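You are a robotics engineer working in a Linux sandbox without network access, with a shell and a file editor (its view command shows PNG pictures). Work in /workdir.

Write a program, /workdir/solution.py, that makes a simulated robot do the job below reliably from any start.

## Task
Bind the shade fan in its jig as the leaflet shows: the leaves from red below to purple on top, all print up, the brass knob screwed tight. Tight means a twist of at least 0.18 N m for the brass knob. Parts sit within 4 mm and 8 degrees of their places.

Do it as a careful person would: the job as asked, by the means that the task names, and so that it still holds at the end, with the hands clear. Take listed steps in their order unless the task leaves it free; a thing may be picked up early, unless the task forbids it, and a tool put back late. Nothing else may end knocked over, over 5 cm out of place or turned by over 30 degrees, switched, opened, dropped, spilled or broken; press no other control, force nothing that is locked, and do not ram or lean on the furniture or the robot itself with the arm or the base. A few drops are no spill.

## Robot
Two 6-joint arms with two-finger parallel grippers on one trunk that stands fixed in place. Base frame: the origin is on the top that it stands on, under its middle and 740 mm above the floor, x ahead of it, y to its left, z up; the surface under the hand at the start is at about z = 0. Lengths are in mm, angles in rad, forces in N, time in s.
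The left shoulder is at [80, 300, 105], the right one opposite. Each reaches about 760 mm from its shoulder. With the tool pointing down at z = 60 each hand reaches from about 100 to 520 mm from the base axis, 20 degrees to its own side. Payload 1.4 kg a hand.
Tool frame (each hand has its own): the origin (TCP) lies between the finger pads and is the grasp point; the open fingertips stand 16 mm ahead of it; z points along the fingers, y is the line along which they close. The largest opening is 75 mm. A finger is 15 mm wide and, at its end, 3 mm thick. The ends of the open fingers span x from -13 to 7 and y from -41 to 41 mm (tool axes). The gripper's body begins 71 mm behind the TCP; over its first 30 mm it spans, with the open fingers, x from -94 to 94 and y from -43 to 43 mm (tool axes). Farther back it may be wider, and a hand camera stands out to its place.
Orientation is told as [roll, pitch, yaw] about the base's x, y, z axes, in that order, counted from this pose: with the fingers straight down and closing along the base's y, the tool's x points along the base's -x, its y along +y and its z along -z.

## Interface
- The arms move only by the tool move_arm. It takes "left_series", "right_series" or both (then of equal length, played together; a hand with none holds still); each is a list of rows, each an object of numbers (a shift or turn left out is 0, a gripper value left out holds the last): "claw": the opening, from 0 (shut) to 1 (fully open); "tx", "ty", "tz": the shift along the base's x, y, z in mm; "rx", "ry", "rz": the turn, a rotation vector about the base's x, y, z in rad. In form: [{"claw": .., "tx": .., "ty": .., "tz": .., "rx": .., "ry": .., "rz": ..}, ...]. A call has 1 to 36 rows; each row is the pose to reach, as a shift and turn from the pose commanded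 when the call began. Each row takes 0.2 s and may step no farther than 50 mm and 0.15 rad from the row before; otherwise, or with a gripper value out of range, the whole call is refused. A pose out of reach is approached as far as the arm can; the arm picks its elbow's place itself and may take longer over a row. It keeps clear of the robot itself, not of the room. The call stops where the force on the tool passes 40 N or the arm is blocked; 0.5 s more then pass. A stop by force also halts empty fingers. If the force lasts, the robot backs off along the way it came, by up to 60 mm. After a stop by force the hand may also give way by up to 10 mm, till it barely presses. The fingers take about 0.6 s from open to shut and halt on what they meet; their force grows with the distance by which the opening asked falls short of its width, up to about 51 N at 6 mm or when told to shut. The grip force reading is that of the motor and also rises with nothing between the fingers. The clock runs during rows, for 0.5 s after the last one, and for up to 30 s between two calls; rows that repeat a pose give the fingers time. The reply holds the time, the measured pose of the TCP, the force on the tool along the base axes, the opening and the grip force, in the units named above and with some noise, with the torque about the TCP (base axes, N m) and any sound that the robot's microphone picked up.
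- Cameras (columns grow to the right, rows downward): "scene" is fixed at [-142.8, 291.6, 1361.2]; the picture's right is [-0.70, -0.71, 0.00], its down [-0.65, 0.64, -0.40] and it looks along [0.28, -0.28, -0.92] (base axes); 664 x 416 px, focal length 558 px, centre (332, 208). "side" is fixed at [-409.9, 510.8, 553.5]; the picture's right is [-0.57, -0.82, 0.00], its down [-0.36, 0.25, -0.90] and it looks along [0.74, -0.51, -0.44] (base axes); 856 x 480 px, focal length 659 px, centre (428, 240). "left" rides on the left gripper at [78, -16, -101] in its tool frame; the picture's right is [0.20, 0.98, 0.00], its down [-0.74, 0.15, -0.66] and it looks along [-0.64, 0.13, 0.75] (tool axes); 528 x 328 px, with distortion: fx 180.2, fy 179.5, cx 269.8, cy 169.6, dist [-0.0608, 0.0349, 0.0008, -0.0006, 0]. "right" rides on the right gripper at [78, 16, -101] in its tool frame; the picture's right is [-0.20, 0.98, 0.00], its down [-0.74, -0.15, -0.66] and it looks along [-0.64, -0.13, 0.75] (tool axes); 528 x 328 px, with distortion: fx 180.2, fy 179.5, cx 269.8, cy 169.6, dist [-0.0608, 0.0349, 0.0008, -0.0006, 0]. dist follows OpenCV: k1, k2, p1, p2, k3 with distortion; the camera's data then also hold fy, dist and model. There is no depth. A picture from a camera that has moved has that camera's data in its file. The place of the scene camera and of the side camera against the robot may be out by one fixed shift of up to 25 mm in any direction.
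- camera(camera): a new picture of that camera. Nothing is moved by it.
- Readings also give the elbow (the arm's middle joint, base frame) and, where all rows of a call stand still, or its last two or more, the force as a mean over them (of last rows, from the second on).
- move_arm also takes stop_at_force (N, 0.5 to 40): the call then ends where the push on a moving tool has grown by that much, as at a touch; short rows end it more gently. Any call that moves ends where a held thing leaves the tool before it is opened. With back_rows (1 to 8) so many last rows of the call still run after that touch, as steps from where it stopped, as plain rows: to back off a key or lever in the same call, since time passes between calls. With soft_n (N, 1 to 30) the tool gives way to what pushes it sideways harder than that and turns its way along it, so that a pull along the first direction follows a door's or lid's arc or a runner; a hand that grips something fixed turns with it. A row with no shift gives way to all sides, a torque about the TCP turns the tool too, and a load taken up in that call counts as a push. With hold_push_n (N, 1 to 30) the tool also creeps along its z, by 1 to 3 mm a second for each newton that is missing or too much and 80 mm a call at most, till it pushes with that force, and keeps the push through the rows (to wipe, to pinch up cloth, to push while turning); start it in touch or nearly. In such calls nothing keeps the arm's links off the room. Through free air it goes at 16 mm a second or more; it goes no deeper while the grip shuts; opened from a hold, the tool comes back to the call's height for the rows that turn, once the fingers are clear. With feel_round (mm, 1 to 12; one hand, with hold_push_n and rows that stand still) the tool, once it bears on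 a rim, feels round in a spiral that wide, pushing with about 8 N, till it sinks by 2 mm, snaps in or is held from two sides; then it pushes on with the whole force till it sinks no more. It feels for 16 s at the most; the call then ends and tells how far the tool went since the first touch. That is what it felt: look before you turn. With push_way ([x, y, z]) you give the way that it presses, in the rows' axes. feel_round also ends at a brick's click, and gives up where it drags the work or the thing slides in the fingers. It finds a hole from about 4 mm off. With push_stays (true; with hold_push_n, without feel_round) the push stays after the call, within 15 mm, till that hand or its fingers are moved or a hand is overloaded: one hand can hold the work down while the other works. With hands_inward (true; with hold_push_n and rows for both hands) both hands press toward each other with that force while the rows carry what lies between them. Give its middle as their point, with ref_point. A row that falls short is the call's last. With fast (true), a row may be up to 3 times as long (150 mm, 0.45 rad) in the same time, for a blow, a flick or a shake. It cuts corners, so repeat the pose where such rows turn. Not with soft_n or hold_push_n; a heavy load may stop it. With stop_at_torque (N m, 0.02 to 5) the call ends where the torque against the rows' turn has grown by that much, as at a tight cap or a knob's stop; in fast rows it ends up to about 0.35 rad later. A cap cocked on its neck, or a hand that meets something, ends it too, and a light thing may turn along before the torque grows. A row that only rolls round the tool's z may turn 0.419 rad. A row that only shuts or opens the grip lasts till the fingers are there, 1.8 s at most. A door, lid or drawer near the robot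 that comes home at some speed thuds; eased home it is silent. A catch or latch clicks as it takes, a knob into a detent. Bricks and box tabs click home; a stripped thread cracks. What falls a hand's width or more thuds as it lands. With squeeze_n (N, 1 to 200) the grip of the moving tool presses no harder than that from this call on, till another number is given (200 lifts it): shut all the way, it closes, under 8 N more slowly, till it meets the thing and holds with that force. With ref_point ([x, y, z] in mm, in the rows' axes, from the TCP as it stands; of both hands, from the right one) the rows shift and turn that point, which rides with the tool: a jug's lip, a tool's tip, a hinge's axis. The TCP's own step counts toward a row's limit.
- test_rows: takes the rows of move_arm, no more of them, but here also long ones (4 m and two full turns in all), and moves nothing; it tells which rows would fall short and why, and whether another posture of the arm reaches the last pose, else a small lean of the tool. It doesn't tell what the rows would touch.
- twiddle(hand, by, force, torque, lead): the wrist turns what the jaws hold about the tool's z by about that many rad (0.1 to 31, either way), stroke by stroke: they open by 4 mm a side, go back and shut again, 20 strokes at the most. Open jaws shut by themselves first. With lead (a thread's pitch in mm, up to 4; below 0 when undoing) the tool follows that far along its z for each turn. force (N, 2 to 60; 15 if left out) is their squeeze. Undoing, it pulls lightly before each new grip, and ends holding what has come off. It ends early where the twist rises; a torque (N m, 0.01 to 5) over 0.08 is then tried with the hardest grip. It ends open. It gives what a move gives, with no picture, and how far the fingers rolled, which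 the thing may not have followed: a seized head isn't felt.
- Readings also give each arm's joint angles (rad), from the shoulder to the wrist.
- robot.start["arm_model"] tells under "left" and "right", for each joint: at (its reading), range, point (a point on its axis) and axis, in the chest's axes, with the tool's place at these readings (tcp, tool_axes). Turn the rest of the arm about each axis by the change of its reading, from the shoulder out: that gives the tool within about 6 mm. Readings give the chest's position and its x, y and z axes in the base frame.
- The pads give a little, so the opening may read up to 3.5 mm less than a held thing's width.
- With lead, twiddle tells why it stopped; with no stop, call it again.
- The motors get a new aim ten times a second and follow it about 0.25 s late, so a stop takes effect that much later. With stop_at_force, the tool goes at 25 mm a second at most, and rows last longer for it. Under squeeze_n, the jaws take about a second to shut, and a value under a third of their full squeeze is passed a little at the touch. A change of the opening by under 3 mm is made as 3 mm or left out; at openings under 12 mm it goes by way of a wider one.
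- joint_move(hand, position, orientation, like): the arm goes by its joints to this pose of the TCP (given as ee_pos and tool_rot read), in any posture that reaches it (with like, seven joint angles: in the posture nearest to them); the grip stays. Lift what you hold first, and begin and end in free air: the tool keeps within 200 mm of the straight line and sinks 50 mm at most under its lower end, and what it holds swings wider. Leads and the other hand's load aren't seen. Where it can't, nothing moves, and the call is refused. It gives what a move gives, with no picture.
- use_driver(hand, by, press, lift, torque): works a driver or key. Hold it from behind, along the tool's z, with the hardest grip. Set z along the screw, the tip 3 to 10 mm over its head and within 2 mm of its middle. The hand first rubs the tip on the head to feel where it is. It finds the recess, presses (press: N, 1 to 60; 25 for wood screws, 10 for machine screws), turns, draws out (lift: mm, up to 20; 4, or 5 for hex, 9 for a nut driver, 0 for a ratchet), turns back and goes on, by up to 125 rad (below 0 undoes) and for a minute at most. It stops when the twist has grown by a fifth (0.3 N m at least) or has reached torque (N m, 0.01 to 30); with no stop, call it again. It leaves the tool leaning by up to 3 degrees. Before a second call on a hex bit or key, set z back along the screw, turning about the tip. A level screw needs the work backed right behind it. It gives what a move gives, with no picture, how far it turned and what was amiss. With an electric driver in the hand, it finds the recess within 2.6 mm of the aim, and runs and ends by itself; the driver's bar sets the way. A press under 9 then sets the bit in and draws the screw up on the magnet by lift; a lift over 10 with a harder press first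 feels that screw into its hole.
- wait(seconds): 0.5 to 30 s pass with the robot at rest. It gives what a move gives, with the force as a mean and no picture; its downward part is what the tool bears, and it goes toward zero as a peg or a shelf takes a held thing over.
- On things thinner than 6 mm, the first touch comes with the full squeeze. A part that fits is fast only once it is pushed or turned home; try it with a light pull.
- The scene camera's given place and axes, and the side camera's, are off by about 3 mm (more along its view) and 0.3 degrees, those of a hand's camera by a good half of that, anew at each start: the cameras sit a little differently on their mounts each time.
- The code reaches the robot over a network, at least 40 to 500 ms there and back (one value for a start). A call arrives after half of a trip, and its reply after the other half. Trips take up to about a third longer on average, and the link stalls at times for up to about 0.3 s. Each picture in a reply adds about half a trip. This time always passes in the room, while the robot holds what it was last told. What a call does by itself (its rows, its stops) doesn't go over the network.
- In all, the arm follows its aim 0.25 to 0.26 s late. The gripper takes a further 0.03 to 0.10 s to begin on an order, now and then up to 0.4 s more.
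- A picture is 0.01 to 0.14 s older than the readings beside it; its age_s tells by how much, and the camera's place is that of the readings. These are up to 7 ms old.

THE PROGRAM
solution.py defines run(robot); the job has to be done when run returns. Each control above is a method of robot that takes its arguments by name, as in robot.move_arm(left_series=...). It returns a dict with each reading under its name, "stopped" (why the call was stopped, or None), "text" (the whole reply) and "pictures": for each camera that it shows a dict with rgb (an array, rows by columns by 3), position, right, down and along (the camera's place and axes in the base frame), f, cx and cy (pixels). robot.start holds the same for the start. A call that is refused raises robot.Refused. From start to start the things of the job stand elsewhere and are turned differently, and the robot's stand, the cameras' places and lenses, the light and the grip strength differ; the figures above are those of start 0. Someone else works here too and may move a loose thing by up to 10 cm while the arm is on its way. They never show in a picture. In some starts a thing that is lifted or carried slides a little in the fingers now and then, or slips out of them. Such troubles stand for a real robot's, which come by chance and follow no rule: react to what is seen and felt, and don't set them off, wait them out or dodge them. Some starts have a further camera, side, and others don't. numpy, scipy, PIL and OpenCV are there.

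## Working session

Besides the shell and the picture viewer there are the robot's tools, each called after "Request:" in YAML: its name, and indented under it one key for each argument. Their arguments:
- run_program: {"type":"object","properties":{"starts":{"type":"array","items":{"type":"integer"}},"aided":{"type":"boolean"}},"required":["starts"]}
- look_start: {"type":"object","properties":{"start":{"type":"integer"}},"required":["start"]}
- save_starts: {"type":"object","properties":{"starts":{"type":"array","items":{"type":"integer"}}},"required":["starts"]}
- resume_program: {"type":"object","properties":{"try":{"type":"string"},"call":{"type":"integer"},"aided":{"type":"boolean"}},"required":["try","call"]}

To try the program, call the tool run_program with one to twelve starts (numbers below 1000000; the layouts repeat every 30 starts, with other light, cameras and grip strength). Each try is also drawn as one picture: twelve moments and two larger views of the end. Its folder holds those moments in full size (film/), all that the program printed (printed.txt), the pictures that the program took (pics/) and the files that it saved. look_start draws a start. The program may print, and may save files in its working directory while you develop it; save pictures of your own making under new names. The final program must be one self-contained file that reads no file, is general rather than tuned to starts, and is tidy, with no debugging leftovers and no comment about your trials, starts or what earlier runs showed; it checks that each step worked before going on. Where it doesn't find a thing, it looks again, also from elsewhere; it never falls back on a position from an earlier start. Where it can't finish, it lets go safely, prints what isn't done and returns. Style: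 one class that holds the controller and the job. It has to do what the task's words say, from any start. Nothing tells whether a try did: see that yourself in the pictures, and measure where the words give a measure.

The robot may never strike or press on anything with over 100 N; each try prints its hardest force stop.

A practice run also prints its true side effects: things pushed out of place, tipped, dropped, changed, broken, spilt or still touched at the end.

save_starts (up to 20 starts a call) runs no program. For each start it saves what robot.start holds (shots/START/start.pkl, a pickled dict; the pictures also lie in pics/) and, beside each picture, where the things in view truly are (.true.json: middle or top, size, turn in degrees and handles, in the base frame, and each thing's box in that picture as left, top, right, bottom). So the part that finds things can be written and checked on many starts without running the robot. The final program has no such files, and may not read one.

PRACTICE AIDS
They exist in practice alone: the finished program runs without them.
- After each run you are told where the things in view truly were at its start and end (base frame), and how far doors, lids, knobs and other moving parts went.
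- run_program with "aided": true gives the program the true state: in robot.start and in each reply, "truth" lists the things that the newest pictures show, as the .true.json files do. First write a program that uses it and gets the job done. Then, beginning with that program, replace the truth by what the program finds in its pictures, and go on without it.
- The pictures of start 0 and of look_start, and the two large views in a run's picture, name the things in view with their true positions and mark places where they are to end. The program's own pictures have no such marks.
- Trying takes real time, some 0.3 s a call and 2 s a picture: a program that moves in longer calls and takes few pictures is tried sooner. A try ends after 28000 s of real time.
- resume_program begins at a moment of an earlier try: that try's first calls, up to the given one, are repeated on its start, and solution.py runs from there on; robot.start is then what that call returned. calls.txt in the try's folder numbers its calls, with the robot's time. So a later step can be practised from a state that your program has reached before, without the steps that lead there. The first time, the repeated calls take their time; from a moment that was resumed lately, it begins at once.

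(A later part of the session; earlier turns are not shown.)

```bash
cd /workdir && cat src/a_geo.py src/b_vis.py
```

```text
import re
from types import SimpleNamespace

import cv2
import numpy as np
from numpy.linalg import inv, norm
from scipy.spatial.transform import Rotation

UP = np.array([0., 0., 1.])
DOWN = np.diag([-1., 1., -1.])


# ---------------------------------------------------------------- poses (4 x 4, mm)

def unit(v):
    return v / np.maximum(norm(v, axis=-1, keepdims=True), 1e-9)


def turn(vector):
    return Rotation.from_rotvec(vector).as_matrix()


def rotation_vector(R):
    return Rotation.from_matrix(R[:3, :3]).as_rotvec()


def pose(R=np.eye(3), t=(0, 0, 0)):
    T = np.eye(4)
    T[:3, :3], T[:3, 3] = R, t
    return T


def shift(x=0, y=0, z=0):
    return pose(t=(x, y, z))


def level(x, y, z, yaw):
    return pose(turn(UP * yaw), (x, y, z))


def yaw_of(T):
    return np.arctan2(T[1, 0], T[0, 0])


def apply(T, points):
    return np.asarray(points, float) @ T[:3, :3].T + T[:3, 3]


# ---------------------------------------------------------------- arm kinematics

JOINTS = [0, 1, 3, 4, 5, 6]


def make_arm(model, chest):
    """The measures of one arm, worked out from the robot's own model of it."""
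    arm = SimpleNamespace(
        at=np.array(model['at'])[JOINTS], range=np.array(model['range'])[JOINTS],
        points=np.array(model['point'])[JOINTS] + chest, axes=unit(np.array(model['axis'])[JOINTS]),
        tool=pose(turn(rotation_vector(np.array(model['tool_axes']).T)), np.array(model['tcp']) + chest))
    tool, points, axes = chain(arm, np.array([0, 0, 1, 1, 1, 0]) * np.pi / 2)
    arm.sign = np.sign([axes[0, 2], axes[4, 0], axes[5, 2]])
    arm.base = points[0, :2]
    arm.shoulder = np.array([points[1, 0] - points[0, 0], points[1, 2]])
    arm.upper = points[2, 2] - points[1, 2]
    arm.fore = (points[3] - points[2])[[0, 2]]
    arm.drop = points[3, 2] - points[4, 2]
    arm.wrist = apply(inv(tool), [points[5, 0], points[5, 1], points[4, 2]])
    return arm


def chain(arm, q):
    """The tool's pose at these joint angles, and a point and the direction of each joint's axis."""
    T, points, axes = np.eye(4), [], []
    for point, axis, R in zip(arm.points, arm.axes, turn(arm.axes * (q - arm.at)[:, None])):
        points.append(apply(T, point))
        axes.append(T[:3, :3] @ axis)
        T = T @ pose(R, point - R @ point)
    return T @ arm.tool, np.array(points), np.array(axes)


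def forward(arm, q):
    return chain(arm, q)[0]


def inverse(arm, T):
    """Joint angles for a pose of the tool, whatever their limits."""
    wrist = apply(T, arm.wrist)
    out = wrist[:2] - arm.base
    heading = np.arctan2(out[1], out[0])
    c, s = unit(out)
    M = np.array([[c, s, 0], [-s, c, 0], [0, 0, 1]]) @ T[:3, :3] @ DOWN
    pitch, side, roll = np.arctan2(M[0, 2], M[2, 2]), -np.arcsin(M[1, 2]), np.arctan2(M[1, 0], M[1, 1])
    r = norm(out) + arm.drop * np.sin(pitch) - arm.shoulder[0]
    z = wrist[2] + arm.drop * np.cos(pitch) - arm.shoulder[1]
    fore = norm(arm.fore)
    cosine = np.clip((r * r + z * z - arm.upper ** 2 - fore ** 2) / (2 * arm.upper * fore), -1, 1)
    bend = np.arccos(cosine)
    lift = np.arctan2(r, z) - np.arctan2(fore * np.sin(bend), arm.upper + fore * cosine)
    elbow = bend + np.pi / 2 - np.arctan2(*arm.fore)
    return np.array([arm.sign[0] * heading, lift, elbow, pitch + np.pi - lift - elbow,
                     np.pi / 2 + arm.sign[1] * side, arm.sign[2] * roll])


def slack(arm, q):
    """How far the nearest joint is from an end of its range, or the elbow from being straight."""
    straight = np.pi / 2 - np.arctan2(*arm.fore)
    return min((q - arm.range[:, 0]).min(), (arm.range[:, 1] - q).min(), q[2] - straight - .3)


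def lean_to_reach(arm, T):
    """Joint angles for this pose, with the fingers leaning outward as far as the wrist needs it."""
    out = unit(T[:2, 3] - arm.base)
    for lean in np.arange(0, .9, .03):
        q = inverse(arm, pose(turn(lean * np.array([out[1], -out[0], 0])) @ T[:3, :3], T[:3, 3]))
        if q[3] < arm.range[3, 1] - .05 and slack(arm, np.r_[q[:5], 0]) > .04:
            break
    return np.clip(q, arm.range[:, 0] + .04, arm.range[:, 1] - .04)


# ---------------------------------------------------------------- pictures

def make_view(picture):
    """A picture with its camera; free marks the pixels that nothing known covers."""
    u, _, vt = np.linalg.svd(np.array([picture['right'], picture['down'], picture['along']], float))
    image = np.asarray(picture['rgb'], np.float32)
    free = np.zeros(image.shape[:2], np.uint8)
    free[3:-3, 3:-3] = 1
    pixels = image[:2 * len(image) // 3:4, ::4].reshape(-1, 3)
    top = pixels.max(1)
    grey = pixels[(np.ptp(pixels, axis=1) < .25 * top) & (top > 90) & (top < 250)]
    return SimpleNamespace(
        image=image, free=free, pose=pose((u @ vt).T, picture['position']),
        focal=np.array([picture['f'], picture.get('fy', picture['f'])]),
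        centre=np.array([picture['cx'], picture['cy']]) - .5, lens=np.array(picture.get('dist', [0] * 5), float),
        grey=np.median(grey, 0) if len(grey) > 50 else np.full(3, 170, np.float32))


def project(view, points):
    Q = (points - view.pose[:3, 3]) @ view.pose[:3, :3]
    z = np.maximum(Q[..., 2], 1e-3)
    x, y = Q[..., 0] / z, Q[..., 1] / z
    r = x * x + y * y
    k1, k2, p1, p2 = view.lens[:4]
    g = 1 + r * (k1 + r * k2)
    uv = np.stack([x * g + 2 * p1 * x * y + p2 * (r + 2 * x * x), y * g + p1 * (r + 2 * y * y) + 2 * p2 * x * y], -1)
    return np.clip(uv * view.focal + view.centre, -2e4, 2e4)


def sample(view, uv):
    uv = uv.astype(np.float32)
    found = cv2.remap(view.image, uv[..., 0], uv[..., 1], cv2.INTER_CUBIC, borderMode=cv2.BORDER_REPLICATE)
    return np.clip(found, 1, 255)


def sees(view, uv):
    rows, columns = view.free.shape
    return view.free[np.clip(uv[..., 1] + .5, 0, rows - 1).astype(int),
                     np.clip(uv[..., 0] + .5, 0, columns - 1).astype(int)] > 0


def cover(view, corners, margin=2):
    """Marks as covered what lies behind the convex body with these corners."""
    corners = np.asarray(corners, float)
    parts = np.linspace(0, .5, 5)[:, None, None, None]
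    uv = project(view, (corners[:, None] * parts + corners * (1 - parts)).reshape(-1, 3))
    hull = cv2.convexHull(np.round(uv).astype(np.int32))
    cv2.fillConvexPoly(view.free, hull, 0)
    cv2.polylines(view.free, [hull], True, 0, 2 * margin)


def corners_of(low, high):
    return np.array([(x, y, z) for x in (low[0], high[0]) for y in (low[1], high[1]) for z in (low[2], high[2])], float)


FINGER = np.array([(7, 0, 16), (-5, 0, 16), (7, 3, 16), (-5, 3, 16), (7, 0, -62), (5, 25, -60), (-45, 0, -27),
                   (-90, 0, -52)], float)
PALM = corners_of((-90, -75, -75), (2, 75, -58))


def cover_gripper(view, tool, opening):
    for side in (1, -1):
        cover(view, apply(tool, (FINGER + (0, opening / 2, 0)) * (1, side, 1)))
    cover(view, apply(tool, PALM))


def cover_arm(view, arm, q):
    tool, points, _ = chain(arm, q)
    joints = [np.r_[arm.base, 0], points[1], points[2], points[3], apply(tool, arm.wrist)]
    for a, b in zip(joints, joints[1:]):
        cover(view, np.r_[corners_of(a - 32, a + 32), corners_of(b - 32, b + 32)])
    cover(view, apply(tool, np.r_[corners_of((-95, -45, -130), (100, 45, -60)), corners_of((-5, -41, 0), (7, 41, 16))]))


# ---------------------------------------------------------------- shapes of the things
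# A shape is an array of edge points: place (3), direction (3) and kind. An outline has the thing on its left.

STEP, OUTLINE, PRINTED = range(3)
LENGTH, WIDTH, THICK = 160, 42, 4
HOLE = np.array([-64.4, 0, 0])
POST = 45
SEAT = 22
PINS = [(60, 25.8, 64.5), (60, -25.8, 64.5), (-49.8, 25.8, 34), (-49.8, -25.8, 34), (84.8, 0, 34), (-84.8, 0, 34)]
KNOB_RADIUS, KNOB_HEIGHT = 13.7, 13
LEAVES = ['red', 'orange', 'yellow', 'green', 'teal', 'blue', 'purple']
PLATES = ['back cover'] + LEAVES + ['front cover']
TOPS = {'knob': KNOB_HEIGHT, 'jig': 12}


def line(a, b, step=3, kind=STEP, margin=1.5):
    a, b = np.array(a, float), np.array(b, float)
    length = norm(b - a)
    parts = np.linspace(margin, length - margin, max(2, int(length / step)))[:, None] / length
    return np.c_[a + (b - a) * parts, np.tile(np.r_[unit(b - a), kind], (len(parts), 1))]


def ring(centre, radius, count, kind=STEP):
    a = np.arange(count) * 2 * np.pi / count
    return np.c_[centre + radius * np.c_[np.cos(a), np.sin(a), 0 * a], -np.sin(a), np.cos(a), 0 * a, kind + 0 * a]


def rectangle(x0, x1, y, heights, step=3, kind=STEP):
    """Edges of a rectangle, each at its own height; None leaves one out."""
    c = [(x1, -y), (x1, y), (x0, y), (x0, -y)]
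    return [line(c[i] + (z,), c[(i + 1) % 4] + (z,), step, kind) for i, z in enumerate(heights) if z is not None]


def facing(x, y, eye):
    """How far the eye stands out beyond each side of a block, as a slope."""
    return np.array([eye[0] - x, eye[1] - y, -eye[0] - x, -eye[1] - y]) / max(eye[2], 1)


def rod(x, y, radius, z0, z1, eye, step=2.5):
    way = eye[:2] - (x, y)
    if norm(way) < 3 * radius:
        return []
    angles = np.arctan2(way[1], way[0]) + np.array([1, -1]) * np.arccos(radius / norm(way))
    sides = [(x + radius * np.cos(a), y + radius * np.sin(a)) for a in angles]
    return [line(s + (z0,), s + (z1,), step, margin=.5) for s in sides]


def unhidden(edges, low, high, eye):
    """The edge points whose line to the eye passes clear of a block."""
    edges = np.concatenate(edges)
    way = eye - edges[:, :3] + 1e-6
    a, b = (np.array(low) - edges[:, :3]) / way, (np.array(high) - edges[:, :3]) / way
    return edges[np.maximum(np.minimum(a, b).max(1), 0) >= np.maximum(a, b).min(1)]


def plate_shape(name, eye):
    heights = np.where(facing(LENGTH / 2, WIDTH / 2, eye) > 0, 0, THICK)
    edges = rectangle(-LENGTH / 2, LENGTH / 2, WIDTH / 2, heights, kind=OUTLINE)
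    edges += edges[::2]
    if name == 'back cover':
        edges += rod(HOLE[0], 0, 2.8, THICK + 1, POST - 2, eye, 2) + [ring(HOLE + UP * POST, 1.9, 10)]
    else:
        edges += [ring(HOLE + UP * THICK, 3.6, 20)]
    if 'cover' not in name:
        edges += rectangle(-48.8, -26.2, 18.3, [THICK] * 4)
        edges += rectangle(-22, 77, 16.3, [None, THICK, None, THICK], 4, PRINTED)
    return np.concatenate(edges)


def jig_shape(layers, top, eye):
    """The jig with so many plates in it; top is the pose of the uppermost one, where that is known."""
    slopes = facing(107.6, 42.65, eye)
    edges = rectangle(-107.6, 107.6, 42.65, [11.8 if s < .05 or s > .2 else None for s in slopes], kind=OUTLINE)
    edges += rectangle(-107.6, 107.6, 42.65, [.5 if s > .05 else None for s in slopes])
    for x, y, height in PINS:
        edges += [ring((x, y, height), 2, 10)] + rod(x, y, 3.9, 14, height - 4, eye)
    if not layers:
        return np.concatenate(edges + rectangle(-77.4, 77.4, 12.5, [SEAT] * 4))
    edges = unhidden(edges, (-82, -23, SEAT), (82, 23, SEAT + THICK * layers + 1), eye)
    return edges if top is None else np.r_[edges, seen_from(inv(top), plain(shape_of(PLATES[layers - 1])))(eye)]


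def post_shape(layers, eye):
    return np.concatenate([ring((0, 0, 0), 2, 14)] + rod(0, 0, 2.8, THICK * layers + 1 - POST, -2, eye, 1.5))


def knob_shape(eye):
    foot = ring((0, 0, 0), KNOB_RADIUS, 32)
    foot = foot[foot[:, :2] @ eye[:2] > KNOB_RADIUS * (KNOB_RADIUS + .25 * eye[2])]
    return np.concatenate([ring((0, 0, KNOB_HEIGHT), KNOB_RADIUS, 40), foot]
                          + rod(0, 0, KNOB_RADIUS, 1, KNOB_HEIGHT - 1, eye, 2))


def shape_of(name, layers=0, top=None):
    if name == 'jig':
        return lambda eye: jig_shape(layers, top, eye)
    return knob_shape if name == 'knob' else lambda eye: plate_shape(name, eye)


def plain(shape):
    """The same shape, without regard to the colour inside its outline."""
    def edges_from(eye):
        edges = shape(eye)
        edges[edges[:, 6] == OUTLINE, 6] = STEP
        return edges
    return edges_from


def seen_from(frame, shape):
    """The same shape, told in another frame."""
    def moved(eye):
        edges = shape(apply(frame, eye))
        return np.c_[apply(inv(frame), edges[:, :3]), edges[:, 3:6] @ frame[:3, :3], edges[:, 6]]
    return moved


def blocks_of(name, layers=0):
    """The thing as upright blocks, its main body first: middle, half length, half width and height."""
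    if name == 'knob':
        return [(0, 0, KNOB_RADIUS, KNOB_RADIUS, KNOB_HEIGHT)]
    if name == 'jig':
        return ([(0, 0, 107.6, 42.5, TOPS['jig']), (0, 0, LENGTH / 2, WIDTH / 2, SEAT + THICK * layers)]
                + [(x, y, 4, 4, top) for x, y, top in PINS + [(HOLE[0], 0, SEAT + POST)]])
    return [(0, 0, LENGTH / 2, WIDTH / 2, THICK)] + [(HOLE[0], 0, 3, 3, POST)] * (name == 'back cover')


def body_of(name):
    _, _, x, y, top = blocks_of(name)[0]
    return corners_of((-x, -y, 0), (x, y, top))


# ---------------------------------------------------------------- fitting a shape to a picture

HUES = dict(red=-1, orange=25, yellow=48, green=140, teal=180, blue=223, purple=271, jig=33, knob=43)


def tint(view, colours, name):
    """How much of a thing's own colour these colours have, in light or shade."""
    r, g, b = np.moveaxis((colours + 12) / view.grey, -1, 0)
    light = (r + g + b) / 3
    chroma = (r - (g + b) / 2 + .866j * (g - b)) / (1.5 * light)
    if name not in HUES:
        return np.log(light) * (.6 if name == 'back cover' else -.4) - 1.5 * abs(chroma)
    chroma = chroma * np.exp(-1j * np.radians(HUES[name]))
    return chroma.real - 1.5 * abs(chroma.imag)


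def edge_offers(view, name, edges, T, reach):
    """For each edge point: its pixel, its normal, and the offsets and weights of what may be its edge along that."""
    points = apply(T, edges[:, :3])
    uv = project(view, points)
    along = unit(project(view, points + .1 * edges[:, 3:6] @ T[:3, :3].T) - uv)
    normal = np.c_[-along[:, 1], along[:, 0]]
    offsets = np.arange(-reach - 2.5, reach + 2.51, .5)
    grid = uv[:, None] + normal[:, None] * offsets[:, None]
    profile = sum(sample(view, grid + along[:, None] * k) for k in (-1, 0, 1)) / 3

    def at(values, pixels):
        return values[:, 4 + int(2 * pixels):len(offsets) - 4 + int(2 * pixels)]

    light, own = profile.mean(2), tint(view, profile, name)
    step = norm(at(profile, .5) - at(profile, -.5), axis=2)
    strength = np.minimum(step, .6 * norm(at(profile, 2) - at(profile, -2), axis=2))
    printed = edges[:, 6] == PRINTED
    step[printed] = (at(light, 1.5) + at(light, -1.5) - 2 * at(light, 0))[printed]
    strength[printed] = 2.5 * np.maximum(np.minimum(at(light, 1.5), at(light, -1.5)) - at(light, 0), 0)[printed]
    weight = strength ** 2 / (strength ** 2 + (5 + .04 * at(light, 0)) ** 2)
    outline = edges[:, 6] == OUTLINE
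    weight[outline] *= np.clip(.3 + 10 * (at(own, -1.5) - at(own, 1.5)), .1, 1)[outline]
    before, here, after = step[:, :-2], step[:, 1:-1], step[:, 2:]
    weight = weight[:, 1:-1] * ((here > before) & (here >= after) & sees(view, grid[:, 5:-5]))
    exact = offsets[5:-5] + .25 * (before - after) / np.minimum(before - 2 * here + after, -1e-6)
    best = np.argsort(-weight, axis=1)[:, :2 + reach // 2]
    return uv, normal, np.take_along_axis(exact, best, 1).clip(-99, 99), np.take_along_axis(weight, best, 1)


def likeliest(J, offsets, weights, sure, back, reach):
    """Searches all small changes of pose for the one that brings most edge points onto an edge."""
    chance = np.random.default_rng(0)
    places = np.arange(-reach - 1, reach + 1.01, .5)
    changes = chance.normal(size=(1500, 6)) / np.sqrt(np.diag(sure)) - back
    changes[:300] = .3 * chance.normal(size=(300, 6)) / np.sqrt(np.diag(sure))
    for blur in np.geomspace(max(1, reach / 5), .7, 6):
        worth = (weights[..., None] * np.exp(-.5 * ((places - offsets[..., None]) / blur) ** 2)).max(1)
        cells = np.clip(2 * (changes @ J.T - places[0]) + .5, 0, len(places) - 1).astype(int)
        value = worth[np.arange(len(J)), cells].sum(1) - ((changes + back) ** 2 @ np.diag(sure))
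        best = changes[np.argsort(-value)[:40]]
        steps = np.linalg.cholesky(inv(3 * J.T @ J / len(J) / blur ** 2 + 4 * sure))
        changes = np.r_[best, np.repeat(best, 12, 0) + chance.normal(size=(480, 6)) @ steps.T]
    return best[0]


def fit(view, name, shape, guess, spread, reaches=(12, 5, 2, 2)):
    """The pose at which a shape's edges lie on the picture's. spread: how far off the guess may be, in its axes."""
    T, axes, sure = guess, guess[:3, :3], np.diag(1 / np.array(spread, float) ** 2)
    for reach in reaches:
        edges = shape(apply(inv(T), view.pose[:3, 3]))
        edges = edges[sees(view, project(view, apply(T, edges[:, :3])))]
        if len(edges) < 12:
            return SimpleNamespace(pose=guess, score=-np.inf, share=0, count=0)
        uv, normal, offsets, weights = edge_offers(view, name, edges, T, reach)
        points, rows = apply(T, edges[:, :3]), np.arange(len(edges))
        slope = np.stack([((project(view, points + .1 * e) - uv) * normal).sum(1) * 10 for e in np.eye(3)], 1)
        J = np.c_[np.cross(points - T[:3, 3], slope) @ axes, slope @ axes]
        back = np.r_[rotation_vector(inv(guess) @ T), apply(inv(guess), T[:3, 3])]
        change = likeliest(J, offsets, weights, sure, back, reach) if reach > 2 else np.zeros(6)
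        for scale in (1.2, .9, .7, .7):
            misses = offsets - (J @ change)[:, None]
            trusts = weights / (1 + (misses / scale) ** 2) ** 2
            best = trusts.argmax(1)
            trust = 1.5 * trusts[rows, best]
            H = J.T @ (J * trust[:, None]) + sure
            change = np.linalg.solve(H, J.T @ (trust * offsets[rows, best]) - sure @ back)
        T = pose(turn(axes @ change[:3]) @ T[:3, :3], T[:3, 3] + axes @ change[3:])
    hits = weights[rows, best] * np.exp(-.5 * (misses[rows, best] / .7) ** 2)
    tall = hits[edges[:, 2] > 13.5]
    return SimpleNamespace(pose=T, score=(2 * hits - 1).sum() + len(tall) / 2, share=hits.mean(), count=hits.sum(),
                           tall=(tall.sum() + 2) / (len(tall) + 2), uv=uv, hits=hits,
                           edges=edges, miss=misses[rows, best], J=J)
```

```bash
cd /workdir && cat src/c_find.py src/x_dev.py src/x_run.py lib.py
```

```text
# ---------------------------------------------------------------- searching a picture

CELL = 4
FAINTEST = {'orange': .2, 'yellow': .13, 'jig': .04, 'back cover': 0, 'front cover': -.2, 'knob': .05}


def plan_view(view, low, high, z):
    """The picture as a map of the level plane at this height: its colours, and which cells are seen."""
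    x, y = np.meshgrid(np.arange(low[0], high[0], CELL), np.arange(low[1], high[1], CELL), indexing='ij')
    points = np.stack([x, y, z + 0 * x], -1)
    uv = project(view, points)
    ahead = unit(points - view.pose[:3, 3]) @ view.pose[:3, 2] > .4
    return sample(view, uv), sees(view, uv) & ahead


def patch(x0, x1, y0, y1, across=2):
    along = round((x1 - x0) / 14) + 1
    return np.array([(x, y) for x in np.linspace(x0, x1, along) for y in np.linspace(y0, y1, across)])


def zones_of(name):
    """Where a thing shows its own colour, where that has ended, and where it bears white marks."""
    if name == 'knob':
        circle = ring(np.zeros(3), 1, 16)[:, :2]
        return np.split(8 * circle, 2), np.split(23 * circle, 8), []
    x, y = (107, 42) if name == 'jig' else (LENGTH / 2, WIDTH / 2)
    around = [patch(10 - x, x - 10, side, side, 1) for side in (y + 8, -y - 8)]
    around += [patch(end, end, 10 - y, y - 10, 3) for end in (x + 8, -x - 8)]
    if name == 'front cover':
        return ([patch(-52, -34, -12, 12, 3), patch(-74, -74, -12, 12), patch(72, 72, -12, 12, 3)], around,
                [patch(start, start + 16, -8, 8, 4) for start in (-16, 10, 36)])
    if name in ('jig', 'back cover'):
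        return [patch(x * a, x * b, 9 - y, y - 9) for a, b in ((-.9, -.4), (-.25, .25), (.4, .9))], around, []
    return ([patch(-72, -57, -13, 13), patch(-16, 20, -12, 12), patch(36, 72, -12, 12)], around,
            2 * [patch(-42, -33, -12, 12, 3)])


def candidates(view, name, low, high, z, count=4):
    """The level poses on this plane at which the picture looks most like the thing, each with a score up to 1."""
    pad = 32
    colours, seen = plan_view(view, np.array(low) - CELL * pad, np.array(high) + CELL * pad, z)
    own, white = tint(view, colours, name), tint(view, colours, 'back cover')
    light = np.log(((colours + 12) / view.grey).mean(2))
    if name == 'knob':
        own = own.clip(0) + .6 * light.clip(0)
    grain = np.sqrt(cv2.blur((light - cv2.blur(light, (3, 3))) ** 2, (2, 2)).clip(0))
    layers = np.float32([own, white, light, grain, np.ones_like(own)] * seen[None])
    rows, columns = np.array(own.shape) - 2 * pad
    inside, around, marks = zones_of(name)
    best, best_yaw = np.zeros((2, rows, columns), np.float32)
    for yaw in np.radians(np.arange(0, 1 if name == 'knob' else 360 if marks else 180, 5)):
        def means(zone):
            cells = np.round(zone @ turn(UP * yaw)[:2, :2].T / CELL).astype(int) + pad
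            total = sum(layers[:, i:i + rows, j:j + columns] for i, j in cells)
            share = np.where(total[4] > .4 * len(cells), total[4], np.nan)
            return SimpleNamespace(**dict(zip(('own', 'white', 'light', 'grain'), total[:4] / share)))

        parts, borders, prints = ([means(zone) for zone in zones] for zones in (inside, around, marks))
        body = np.fmax(parts[0].own, parts[-1].own)
        cues = [(part.own - FAINTEST.get(name, .08)) / .15 for part in parts]
        cues += [(body - border.own) / .17 for border in borders]
        if name == 'front cover':
            cues += [np.minimum((mark.grain - parts[0].grain) / .1, (mark.white + .2) / .15) for mark in prints]
            cues += [np.minimum((mark.light - parts[0].light) / .3, (mark.light + .3) / .3) for mark in prints]
        else:
            cues += [np.minimum(mark.white - parts[0].white, mark.white + .25) / .2 for mark in prints]
        if name == 'knob':
            cues += 2 * [1.3 - np.ptp([border.white for border in borders], axis=0) / .2]
        cues = np.nan_to_num(cues, nan=.25)
        score = np.exp(2 * np.log(cues.clip(.03, 1) + .02 * cues.clip(0, 3)).mean(0))
        best_yaw[score > best] = yaw
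        best = np.maximum(best, score)
    found = []
    for _ in range(count):
        i, j = np.unravel_index(best.argmax(), best.shape)
        place = level(low[0] + CELL * i, low[1] + CELL * j, z - TOPS.get(name, THICK), best_yaw[i, j])
        found.append((best[i, j], place))
        cv2.circle(best, (int(j), int(i)), 10, 0, -1)
    return found


def has_colour(view, name, T):
    """Whether the thing at this pose shows its own colour."""
    zone = np.concatenate(zones_of(name)[0])
    uv = project(view, apply(T, np.c_[zone, np.full(len(zone), TOPS.get(name, THICK))]))
    uv = uv[sees(view, uv)]
    if len(uv) < 3:
        return False
    colours = sample(view, uv[None])[0]
    own = tint(view, colours, name)
    if name in LEAVES and max(LEAVES, key=lambda leaf: np.percentile(tint(view, colours, leaf), 70)) != name:
        return False
    if name == 'knob':
        return .27 < np.median(own) < .42
    return np.percentile(own, 70) > (-.15 if 'cover' in name else .06)


def is_good(view, name, found):
    """Whether a fit can be trusted; a knob that glints has to be told by its outline alone."""
    if name == 'knob':
        return found.count > 15 and found.share > (.58 if has_colour(view, name, found.pose) else .82)
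    return (found.share > .55 and found.count > 40 and found.tall > (.42 if name == 'jig' else .3)
            and has_colour(view, name, found.pose))


def hints(view, name, layers, low, high, z=14, count=4):
    """Candidates for a thing; a jig that holds plates is sought by the uppermost one."""
    if name != 'jig' or not layers:
        return candidates(view, name, low, high, z, count)
    found = candidates(view, PLATES[layers - 1], low, high, SEAT + THICK * layers, count)
    return [(score, level(*T[:2, 3], 0, yaw_of(T))) for score, T in found]


def recognise(view, name, guess, layers=0, top=None, reach=130):
    """Searches the picture round a guess for a thing, however it lies; gives its pose or None.

    A jig that holds plates is taken to point the same way as the guess."""
    def starts():
        yield guess
        for z in (14, 42, 68)[:1 if name == 'jig' else 3]:
            for score, T in hints(view, name, layers, guess[:2, 3] - reach, guess[:2, 3] + reach, z, 2):
                if score > .12:
                    yield T

    shape, best, highest = shape_of(name, layers, top), None, 18 if name == 'jig' else 80
    ends = [level(0, 0, 0, yaw) for yaw in ((0, np.pi) if name in ('jig', 'back cover') else (0,))]
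    changes = [shift(x) for x in (0, 22, -22)]
    if name in PLATES:
        changes += [pose(turn(lean)) for lean in np.array([(5, 0, 0), (-5, 0, 0), (10, 0, 0), (-10, 0, 0), (0, 4, 0), (0, -4, 0)]) / 20]
    for T in starts():
        for change in changes:
            for start in (T @ change @ end for end in ends):
                if name == 'jig' and layers and start[:3, 0] @ guess[:3, 0] < 0:
                    continue
                found = fit(view, name, shape, start, (.08, .07, .08, 9, 9, 8), (16, 6, 2, 2))
                found = fit(view, name, shape, found.pose, (.08, .05, .04, 4, 4, 4), (6, 2, 2))
                if is_good(view, name, found) and -18 < found.pose[2, 3] < highest and (not best or found.score > best.score):
                    best = found
            if best and best.share > .76:
                return best.pose
        if best and best.share > .65:
            break
    return best and best.pose


def occupied(view, low, high):
    """A map of where something other than the bare table shows, and of where the picture shows anything."""
    colours, seen = plan_view(view, low, high, 0)
    colours = (colours + 12) / view.grey
    light = np.log(colours.mean(2))
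    hue = cv2.blur(colours / colours.mean(2, keepdims=True), (2, 2))
    busy = (np.ptp(hue, axis=2) > .14) | (abs(light - cv2.medianBlur(np.float32(light), 5)) > .12)
    busy |= np.hypot(*np.gradient(light)) > .07
    _, labels, measures, _ = cv2.connectedComponentsWithStats(np.uint8(busy & seen))
    busy &= seen & (measures[labels, cv2.CC_STAT_AREA] > 20)
    disc = cv2.getStructuringElement(cv2.MORPH_ELLIPSE, (11, 11))
    return cv2.morphologyEx(np.uint8(busy), cv2.MORPH_CLOSE, disc) > 0, seen

import pickle,time
np.set_printoptions(suppress=True,linewidth=220,precision=1)
def six(T): return np.r_[T[:3,3],np.degrees(Rotation.from_matrix(T[:3,:3]).as_euler('xyz'))]
def overlay(view,fits,name=None,scale=2):
    im=view.image[:,:,::-1].astype(np.uint8)
    im=cv2.resize(im,None,fx=scale,fy=scale,interpolation=cv2.INTER_CUBIC)
    for f in fits:
        for p,h in zip(getattr(f,'uv',[]),getattr(f,'hits',[])):
            cv2.circle(im,tuple(np.round(((p+.5)*scale-.5)*8).astype(int)),8,(0,255,0) if h>.3 else (255,0,255),-1,cv2.LINE_AA,3)
    if name: cv2.imwrite(name,im)
    return im

import traceback,copy
_fit=fit;DEV=None
def fit(view,name,shape,guess,spread,reaches=(12,5,2,2)):
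    f=_fit(view,name,shape,guess,spread,reaches)
    if DEV is not None and hasattr(view,'d'):
        view.d['fits'].append(dict(name=name,guess=guess,spread=spread,reaches=reaches,pose=f.pose,score=f.score,share=f.share,uv=getattr(f,'uv',[]),hits=getattr(f,'hits',[])))
        DEV.note('      fit',name,f.pose,'d',inv(guess)@f.pose,'%.0f %.2f %.2f'%(f.score,f.share,getattr(f,'tall',0)))
    return f
STATE=('aims','mounts','hand','parked','places','scene_shift','bare','clutter','layers','top','stroke','post','load','held','tried','bias','barred','margin','sights','turns','tips','rests')
T0=time.time();ABORT=5400
class Abort(BaseException): pass
class Dev(FanBinder):
    def __init__(s,robot):
        s.f=open('log.txt','w');s.rec=[];s.n=0;s.truth={};s.events=[];s.states={}
        outer=s
        class R:
            start=robot.start;Refused=robot.Refused
            def __getattr__(_,k):
                def f(**a):
                    outer.n+=1
                    if time.time()-T0>ABORT: raise Abort()
                    r=getattr(robot,k)(**a)
                    if r.get('stopped'): outer.note('STOPPED',k,r['stopped'])
                    if k=='test_rows':
                        x=r.get(outer.hand+' hand would fall short')
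                        if x: outer.note('   short',outer.hand,str(x)[:160])
                    else:
                        x=[l for l in r['text'].split('\n') if not l.startswith(('left_','right_','chest','clock','taken','stopped')) and 'joints allow' not in l]
                        x=[l for l in x if not l.startswith('stops so far')]
                        if x and k!='camera': outer.note('TEXT',k,str(x)[:200])
                    if k=='camera':
                        outer.pic=r['pictures'][a['camera']]
                        outer.seen={t['name'].replace(' shade leaf','').replace('binding ','').replace('brass ',''):t for t in r.get('truth',[])};outer.truth.update(outer.seen)
                    return r
                return f
        if robot.start['clock']>0:
            st=pickle.load(open('/workdir/resume.pkl','rb'))
            s.robot,s.now=R(),robot.start;s.tips=-4;s.rests=[];s.__dict__.update(st)
        else: super().__init__(R())
    def note(s,*w):
        print(s.n,'%.0f'%s.now['clock'],*[six(x) if getattr(x,'shape',0)==(4,4) else '%.2f'%x if isinstance(x,float) else x for x in w],file=s.f,flush=True)
    def tr(s,name):
        t=s.seen.get(name);return '' if not t else 'TRUE %s %s tilt %s z %s'%(t['centre'],t.get('yaw'),t.get('tilt'),t.get('foot_top_z'))
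    def record(s,v,hand):
        v.d=dict(n=s.n,hand=hand,tool=getattr(v,'tool',None),pose=v.pose,opening=s.opening(),q={h:s.joints(h) for h in HANDS},layers=s.layers,load=s.load,held=s.held,fits=[],truth=s.seen,places=dict(s.places))
        s.rec.append(v.d);return v
    def look(s): return s.record(super().look(),s.hand)
    def overview(s,p=None): return super().overview(p) if p else s.record(super().overview(),'scene')
    def move(s,marks,*a,**k):
        was=marks[-1];super().move(marks,*a,**k);off=s.joints(s.hand)-was
        if abs(off).max()>.025: s.note('   OFF',(off*1e3).round(),'settle' if k.get('settle') else '',[f.name for f in traceback.extract_stack()][-4:-1])
    def explore(s):
        if s.clutter is None:
            super().explore();s.note('PLACES',s.scene_shift[:2,3],{k:tuple(np.round(six(T)[[0,1,5]]).astype(int).tolist()) for k,T in s.places.items()})
    def add(s,name):
        if name=='knob' or PLATES.index(name)>=s.layers: super().add(name)
    def locate(s,name):
        v=super().locate(name);s.note('LOCATED',name,s.hand,s.places[name],s.tr(name));return v
    def plan(s,name):
        g,d=super().plan(name);s.note('PLAN',name,s.hand,g,d);return g,d
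    def take(s,name,grip):
        super().take(name,grip);s.note('TOOK',name,s.opening(),inv(grip)@s.held)
    def put_down(s):
        n=s.load;super().put_down();s.note('PUT',n,s.places[n]);s.events.append('put '+n)
    def survey(s,name,grip):
        super().survey(name,grip);s.note('  post',s.post)
    def watch(s,v=None):
        T=super().watch(v);s.note('  watch',s.load,apply(T,(0,0,0) if s.load=='knob' else HOLE)-s.post,T,'held',s.held,s.now[s.hand+'_ft_force'],s.tr('knob') if s.load=='knob' else '');return T
    def dip(s,depth,point=(0,0,0)):
        super().dip(depth,point);s.note('  DIP',depth,s.now[s.hand+'_ft_force'])
    def survey_stroke(s,g):
        super().survey_stroke(g);s.note('STROKE',len(s.stroke),[T[:3,3]-s.stroke[0][:3,3] for T in s.stroke[::5]])
    def thread(s,g):
        n=s.n;g=super().thread(g);s.note('THREADED',s.load,s.n-n);return g
    def check_plate(s,name,above):
        try: super().check_plate(name,above)
        finally: s.note('CHECK',name,inv(s.places['jig'])@s.places[name],s.tr(name))
    def ease_plate(s):
        s.events.append('ease');super().ease_plate();s.note('EASED')
    def knob_gap(s):
        g=super().knob_gap();s.note('KNOB',float(g),'turns',float(s.turns),s.tr('knob'),s.tr('jig'));return g
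    def grip(s,o,**k):
        if s.layers==9 and o and s.opening()<32: s.note('  END',s.now[s.hand+'_moment'],s.now[s.hand+'_ft_force'],s.opening())
        super().grip(o,**k)
    def touch(s,*a):
        r=super().touch(*a);s.note('  TOUCH',*r[:2],float(r[2]),float(s.tool(s.hand)[2,3]));return r
    def twist(s):
        t=super().twist();s.note('   twist',float(t),'J6',float(s.joints(s.hand)[5]));return t
    def tighten(s,route,enough):
        m=s.now[s.hand+'_moment'];r=super().tighten(route,enough);s.note('TIGHTEN',r,float(enough),s.opening(),float(abs(s.joints(s.hand)-route[0])[5]),m,s.now[s.hand+'_moment']);return r
    def fit_in(s,name):
        s.states[s.n]=copy.deepcopy({k:getattr(s,k) for k in STATE+('arms',)})
        s.note('BEGIN',name)
        try: return super().fit_in(name)
        except Exception as e:
            s.note('TROUBLE',name,repr(e),'@',[f.name for f in traceback.extract_tb(e.__traceback__)][2:]);s.events.append('%s: %s'%(name,str(e)[:50]));raise
    def recover(s):
        try: super().recover()
        except Exception as e: s.note('TROUBLE recover',repr(e));raise
def run(robot):
    global DEV,T0
    t0=T0=time.time();s=DEV=Dev(robot)
    try: s.run()
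    except Abort: print('ABORTED')
    finally:
        pickle.dump(s.rec,open('rec.pkl','wb'));pickle.dump(s.states,open('states.pkl','wb'))
        print('layers',s.layers,'wall %.0f cpu %.0f'%(time.time()-t0,time.process_time()),[e[:60] for e in s.events[:7]],len(s.events))
import pickle,glob,os
for _f in('a_geo','b_vis','c_find','x_dev'): exec(open(f'/workdir/src/{_f}.py').read())
from mont import mont
def rec(run): return {v.n:v for v in pickle.load(open(glob.glob(f'/workdir/runs/{run}/rec.pkl')[0],'rb'))}
def rect(v,T,x0,x1,y0,y1,z,k=6,gamma=1):
    X,Y=np.meshgrid(np.arange(x0,x1,1/k),np.arange(y1,y0,-1/k))
    im=sample(v,project(v,apply(T,np.stack([X,Y,0*X+z],-1))))
    im=(255*(im/255)**gamma).astype(np.uint8)[:,:,::-1].copy()
    for x in range(int(x0)//10*10+10,int(x1),10):
        cv2.line(im,(int((x-x0)*k),0),(int((x-x0)*k),6 if x else 14),(255,0,0))
    for y in range(int(y0)//10*10+10,int(y1),10):
        cv2.line(im,(0,int((y1-y)*k)),(6 if y else 14,int((y1-y)*k)),(255,0,0))
    return im
if os.path.exists('/workdir/v/a.png'): os.remove('/workdir/v/a.png')
from dev import load
def recs(run):
    R=pickle.load(open(f'/workdir/runs/{run}/rec.pkl','rb'))
    fs=sorted(f for f in glob.glob(f'/workdir/runs/{run}/pics/*.png') if '/000_' not in f)
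    fs.sort(key=lambda f:int(f.split('/')[-1].split('_')[0]))
    for d,f in zip(R[::-1],fs[::-1]): d['file']=f
    return R
def view_of(run,d,mask=True):
    p=load(d['file']);v=make_view(p);v.tool=d.get('tool');v.d=d
    if mask and d.get('hand') in('left','right'): cover_gripper(v,v.tool,d['opening'])
    return v
def show(run,ns,box=(150,0,400,230),cols=4,scale=1.6,dots=True,gamma=.8):
    D={d['n']:d for d in recs(run)};ims=[]
    for n in ns:
        v=view_of(run,D[n]);v.image=255*(v.image/255)**gamma
        im=overlay(v,[SimpleNamespace(**f) for f in D[n]['fits']] if dots else [],scale=scale)
        ims.append(im[int(box[1]*scale):int(box[3]*scale),int(box[0]*scale):int(box[2]*scale)])
    mont(ims,cols,'/workdir/v/a.png',labels=ns)

def nm(t): return {'binding jig':'jig','brass knob':'knob'}.get(t['name'],t['name'].replace(' shade leaf',''))
NAMES=['jig','back cover','red','orange','yellow','green','teal','blue','purple','front cover','knob']
```

```bash
cd /workdir && ls runs | tr '\n' ' ' && echo && grep -h -c "left the tool" runs/02[158]*/log.txt | tr '\n' ' '; grep -n "TROUBLE\|STOPPED" runs/028*/log.txt | cut -c1-230
```

```text
003_start1 004_start0 005_start0 006_start1 006_start14 006_start20 007_start1 007_start17 008_start0 008_start17 009_start0 009_start29 009_start5 010_start0 011_start0 012_start0 013_start0 014_start0 015_start15 015_start29 015_start5 015_start7 016_start0 016_start15 016_start29 016_start5 016_start7 016_start9 017_start0 018_start1 018_start15 018_start2 018_start3 018_start4 018_start6 019_start2 020_start2 021_start1 021_start10 021_start12 021_start13 021_start15 021_start18 021_start2 021_start26 021_start3 021_start6 022_start11 022_start14 022_start16 022_start17 022_start19 022_start20 022_start21 022_start22 022_start23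 022_start3 022_start6 022_start8 023_start8 024_start8 025_start11 025_start14 025_start16 025_start17 025_start19 025_start20 025_start21 025_start22 025_start23 025_start3 025_start6 025_start8 026_start19 027_start19 028_start24 028_start25 028_start27 028_start28 028_start3 028_start30 028_start34 028_start35 028_start37 028_start39 028_start50 028_start59 
2 1 1 1 0 1 2 1 0 2 1 1 1 1 7 0 0 1 4 0 1 0 1 1 0 3 1 0 0 3 3 0 2 1 runs/028_start24/log.txt:648:564 835 STOPPED move_arm stopped in row 19 (left hand): the held thing left the tool; the commanded pose is now the measured one
runs/028_start24/log.txt:656:570 851 STOPPED move_arm stopped in row 3 (left hand): the torque grew by the amount asked; the commanded pose is now the measured one
runs/028_start25/log.txt:612:441 587 TROUBLE knob RuntimeError('the knob is not where it was') @ ['take', 'take', 'refind']
runs/028_start25/log.txt:890:656 938 STOPPED move_arm stopped in row 21 (right hand): the held thing left the tool; the commanded pose is now the measured one
runs/028_start25/log.txt:896:662 955 STOPPED move_arm stopped in row 3 (right hand): the torque grew by the amount asked; the commanded pose is now the measured one
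runs/028_start27/log.txt:211:63 118 TROUBLE back cover RuntimeError('the back cover does not lie right') @ ['check_plate', 'check_plate']
runs/028_start27/log.txt:1069:575 772 TROUBLE green RuntimeError('the green does not go onto the post') @ ['lay_plate', 'thread', 'thread']
runs/028_start27/log.txt:1977:1193 1656 STOPPED move_arm stopped in row 4 (right hand): the torque grew by the amount asked; the commanded pose is now the measured one
runs/028_start28/log.txt:1416:525 893 STOPPED move_arm stopped in row 6 (right hand): the held thing left the tool; the commanded pose is now the measured one
runs/028_start28/log.txt:1417:525 895 TROUBLE knob RuntimeError('the arm stopped: stopped in row 6 (right hand): the held thing left the tool; the commanded pose is now the measured one') @ ['rise', 'move', 'move', 'play']
runs/028_start28/log.txt:1646:724 1309 STOPPED move_arm stopped in row 20 (right hand): the held thing left the tool; the commanded pose is now the measured one
runs/028_start28/log.txt:1652:730 1326 STOPPED move_arm stopped in row 4 (right hand): the torque grew by the amount asked; the commanded pose is now the measured one
runs/028_start28/log.txt:1674:752 1359 STOPPED move_arm stopped in row 3 (right hand): the torque grew by the amount asked; the commanded pose is now the measured one
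runs/028_start3/log.txt:675:550 850 STOPPED move_arm stopped in row 12 (right hand): the held thing left the tool; the commanded pose is now the measured one
runs/028_start3/log.txt:681:556 862 STOPPED move_arm stopped in row 3 (right hand): the torque grew by the amount asked; the commanded pose is now the measured one
runs/028_start30/log.txt:1211:630 1026 STOPPED move_arm stopped in row 6 (right hand): the torque grew by the amount asked; the commanded pose is now the measured one
runs/028_start30/log.txt:1233:652 1054 STOPPED move_arm stopped in row 3 (right hand): the torque grew by the amount asked; the commanded pose is now the measured one
runs/028_start34/log.txt:964:687 1043 STOPPED move_arm stopped in row 4 (right hand): the torque grew by the amount asked; the commanded pose is now the measured one
runs/028_start35/log.txt:129:42 87 TROUBLE back cover RuntimeError('the jig is not where it was') @ ['seat_cover', 'watch', 'watch', 'refind']
runs/028_start35/log.txt:663:334 550 STOPPED move_arm stopped in row 8 (right hand): the held thing left the tool; the commanded pose is now the measured one
runs/028_start35/log.txt:664:334 552 TROUBLE blue RuntimeError('the arm stopped: stopped in row 8 (right hand): the held thing left the tool; the commanded pose is now the measured one') @ ['lay_plate', 'thread', 'thread', 'approa
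runs/028_start35/log.txt:1076:663 1145 STOPPED move_arm stopped in row 16 (right hand): the held thing left the tool; the commanded pose is now the measured one
runs/028_start35/log.txt:1082:669 1160 STOPPED move_arm stopped in row 3 (right hand): the torque grew by the amount asked; the commanded pose is now the measured one
runs/028_start37/log.txt:551:437 666 STOPPED move_arm stopped in row 5 (right hand): the held thing left the tool; the commanded pose is now the measured one
runs/028_start37/log.txt:552:437 669 TROUBLE purple RuntimeError('the arm stopped: stopped in row 5 (right hand): the held thing left the tool; the commanded pose is now the measured one') @ ['rise', 'move', 'move', 'play']
runs/028_start37/log.txt:855:701 1126 STOPPED move_arm stopped in row 20 (right hand): the held thing left the tool; the commanded pose is now the measured one
runs/028_start37/log.txt:862:707 1142 STOPPED move_arm stopped in row 4 (right hand): the torque grew by the amount asked; the commanded pose is now the measured one
runs/028_start37/log.txt:884:729 1173 STOPPED move_arm stopped in row 3 (right hand): the torque grew by the amount asked; the commanded pose is now the measured one
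runs/028_start39/log.txt:845:730 1074 STOPPED move_arm stopped in row 6 (left hand): the torque grew by the amount asked; the commanded pose is now the measured one
runs/028_start50/log.txt:504:413 654 STOPPED move_arm stopped in row 6 (right hand): the held thing left the tool; the commanded pose is now the measured one
runs/028_start50/log.txt:505:413 657 TROUBLE purple RuntimeError('the arm stopped: stopped in row 6 (right hand): the held thing left the tool; the commanded pose is now the measured one') @ ['lay_plate', 'thread', 'thread', 'appr
runs/028_start50/log.txt:811:708 1162 STOPPED move_arm stopped in row 15 (right hand): the torque grew by the amount asked; the commanded pose is now the measured one
runs/028_start50/log.txt:839:736 1215 STOPPED move_arm stopped in row 3 (right hand): the torque grew by the amount asked; the commanded pose is now the measured one
runs/028_start59/log.txt:646:550 781 STOPPED move_arm stopped in row 21 (left hand): the held thing left the tool; the commanded pose is now the measured one
runs/028_start59/log.txt:652:556 796 STOPPED move_arm stopped in row 3 (left hand): the torque grew by the amount asked; the commanded pose is now the measured one
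runs/028_start59/log.txt:674:578 823 STOPPED move_arm stopped in row 3 (left hand): the torque grew by the amount asked; the commanded pose is now the measured one
```

```bash
cd /workdir && grep -n "TROUBLE.*left the tool" runs/01[5-9]*/log.txt runs/02*/log.txt | sed -e 's/RuntimeError.*@//' -e 's/runs.//' -e 's/.log.txt//' | cut -c1-160; echo; sed -n 190,260p runs/028_start27/log.txt | grep -v "   fit" | cut -c1-220
```

```text
015_start29:549:349 446 TROUBLE purple  ['take', 'take', 'rise', 'move', 'play']
015_start29:980:620 809 TROUBLE knob  ['take', 'take', 'rise', 'move', 'play']
015_start29:1018:647 848 TROUBLE knob  ['start_knob', 'thread', 'thread', 'approach', 'travel', 'move', 'play']
015_start29:1053:672 881 TROUBLE knob  ['take', 'take', 'rise', 'move', 'play']
015_start29:1336:859 1148 TROUBLE knob  ['take', 'take', 'rise', 'move', 'play']
018_start2:386:80 175 TROUBLE back cover  ['seat_cover', 'approach', 'travel', 'move', 'play']
018_start3:788:540 821 TROUBLE knob  ['screw_knob', 'move', 'play']
018_start3:4930:3227 4215 TROUBLE knob  ['start_knob', 'thread', 'thread', 'touch', 'touch', 'align', 'poise', 'move', 'play']
018_start4:899:668 1113 TROUBLE knob  ['screw_knob', 'move', 'play']
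018_start4:924:703 1153 TROUBLE knob  ['screw_knob', 'move', 'play']
018_start4:954:744 1208 TROUBLE knob  ['screw_knob', 'move', 'play']
018_start4:979:779 1246 TROUBLE knob  ['screw_knob', 'move', 'play']
021_start1:1014:436 631 TROUBLE front cover  ['take', 'take', 'rise', 'move', 'play']
021_start2:1325:896 1290 TROUBLE knob  ['take', 'take', 'rise', 'move', 'play']
021_start6:960:461 880 TROUBLE knob  ['take', 'take', 'rise', 'move', 'play']
025_start19:387:102 193 TROUBLE red  ['lay_plate', 'move', 'move', 'play']
025_start19:543:176 277 TROUBLE red  ['take', 'take', 'rise', 'move', 'move', 'play']
025_start19:623:203 308 TROUBLE red  ['take', 'take', 'rise', 'move', 'move', 'play']
025_start23:1238:809 1363 TROUBLE knob  ['screw_knob', 'tighten', 'tighten', 'play']
028_start28:1417:525 895 TROUBLE knob  ['rise', 'move', 'move', 'play']
028_start35:664:334 552 TROUBLE blue  ['lay_plate', 'thread', 'thread', 'approach', 'travel', 'move', 'move', 'play']
028_start37:552:437 669 TROUBLE purple  ['rise', 'move', 'move', 'play']
028_start50:505:413 657 TROUBLE purple  ['lay_plate', 'thread', 'thread', 'approach', 'travel', 'move', 'move', 'play']

48 102   watch back cover [ 0.8 -2.   5. ] [ 0.8 -1.7 72.2 -0.2 -0.1  0.3] held [ -67.3    0.9   36.4 -178.6   10.8  151.6] [0.5, 0.9, 0.2] 
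50 105   watch back cover [-1.3 -1.   4.3] [-1.3 -0.9 71.6 -0.1 -0.3  0.1] held [ -67.3    0.9   36.4 -178.6   10.8  151.6] [1.0, 0.7, 0.4] 
52 108   watch back cover [ -0.8  -0.9 -24.6] [-0.8 -1.3 42.3 -0.2  0.1 -0.3] held [ -67.3    1.2   36.3 -178.7   10.7  151.7] [-0.1, -0.2, -0.5] 
54 111   watch back cover [ -0.6  -1.2 -24.3] [-0.6 -1.2 42.6 -0.   0.1 -0. ] held [ -67.2    1.3   36.2 -178.7   10.8  151.7] [-0.1, 0.3, -0.9] 
63 118 CHECK back cover [-1.5 -0.5 24.6  0.2  2.9  0. ] TRUE [197.0, -37.0, 50.0] -173.0 tilt 4 z [22.0, 79.0]
63 118 TROUBLE back cover RuntimeError('the back cover does not lie right') @ ['check_plate', 'check_plate']
69 126 LOCATED jig right [ 189.5  -40.3   -0.2   -0.8   -1.  -173.6] TRUE [195.0, -37.0, 32.0] -173.0 tilt 0 z [0.0, 64.0]
69 126 BEGIN back cover
72 128 LOCATED back cover right [ 195.1  -39.6   28.5   -0.1    2.8 -174.4] TRUE [197.0, -37.0, 50.0] -173.0 tilt 4 z [22.0, 79.0]
74 128 PLAN back cover right [-64.4   0.   37.  180.    0.   -0. ] True
78 131   post [-64.4   0.   67. ]
83 135    OFF [ -1.   8. -25.  26.   9.   7.]  ['take', 'take', 'go']
86 140   DIP 7 [-0.6, -1.2, 0.0]
87 142 TOOK back cover 4.50 [ 0.2  0.  -0.7  0.3  0.1  0.1]
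93 146   watch back cover [-2.2 -2.4 19. ] [-2.2 -2.6 84.8 -0.   1.  -0.2] held [ -62.2    1.3   36.  -179.1   -0.2   -0.5] [0.4, -0.6, 0.5] 
95 149   watch back cover [-1.2 -1.2  3.6] [-1.3 -1.1 70.1  0.   0.5  0.1] held [ -62.3    1.3   36.  -179.1   -0.4   -0.5] [-0.3, -0.3, -0.9] 
97 152   watch back cover [ -0.1   0.6 -24.2] [-0.1  0.6 42.3  0.   0.4  0. ] held [ -62.5    1.3   36.1 -179.1   -0.3   -0.5] [0.3, 1.1, 0.3] 
102 157 CHECK back cover [-1.  -0.3 19.9 -0.1  0.1 -0. ] TRUE [196.0, -36.0, 44.0] -173.0 tilt 0 z [22.0, 67.0]
102 157 BEGIN red
106 168 LOCATED red left [375.8 170.8  12.9  -2.1   1.7 -82.6] TRUE [380.0, 168.0, 16.0] -88.0 tilt 0 z [14.0, 18.0]
```

```bash
cd /workdir && awk 'NR>=860 && NR<=1130' runs/028_start27/log.txt | grep -v "   fit" | grep -v "watch\|DIP" | cut -c1-200
```

```text
477 648   TOUCH [ 0.1 -0.4] [ 0.2  0.1 -1.7] 79.64 79.50
501 679   TOUCH [-0.4  0.2] [-0.4 -0.  -1.8] 79.62 79.60
524 709    OFF [  2. -25.   3.  -0.   2.   2.]  ['touch', 'dip', 'dip']
525 709   TOUCH [-0.4 -0.3] [-0.2 -0.9 -1.8] 79.81 80.10
548 740    OFF [  0. -27.   1.  -4.   2.   2.]  ['touch', 'dip', 'dip']
549 740   TOUCH [-0.7 -0.7] [-0.7 -0.1 -2. ] 79.85 80.10
573 771   TOUCH [0.1 0.1] [ 0. -0. -2.] 80.42 80.20
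575 772 TROUBLE green RuntimeError('the green does not go onto the post') @ ['lay_plate', 'thread', 'thread']
585 786 PUT green [304.8 170.8  11.7  -2.    1.3 -80.9]
588 789 LOCATED jig left [ 194.1  -27.2    1.1   -0.8   -1.2 -167.9] TRUE [195.0, -37.0, 32.0] -173.0 tilt 0 z [0.0, 64.0]
588 789 BEGIN green
591 792 LOCATED green left [300.3 170.7  14.8  -3.3   2.3 -81. ] TRUE [305.0, 164.0, 16.0] -86.0 tilt 0 z [14.0, 18.0]
593 792 PLAN green left [-22.3   0.   10.7 180.   15.  180. ] True
599 800   post [-64.8  -0.8  67. ]
609 815 TOOK green 41.10 [-0.3 -0.  -0.5 -0.1  0.4 -0.1]
```

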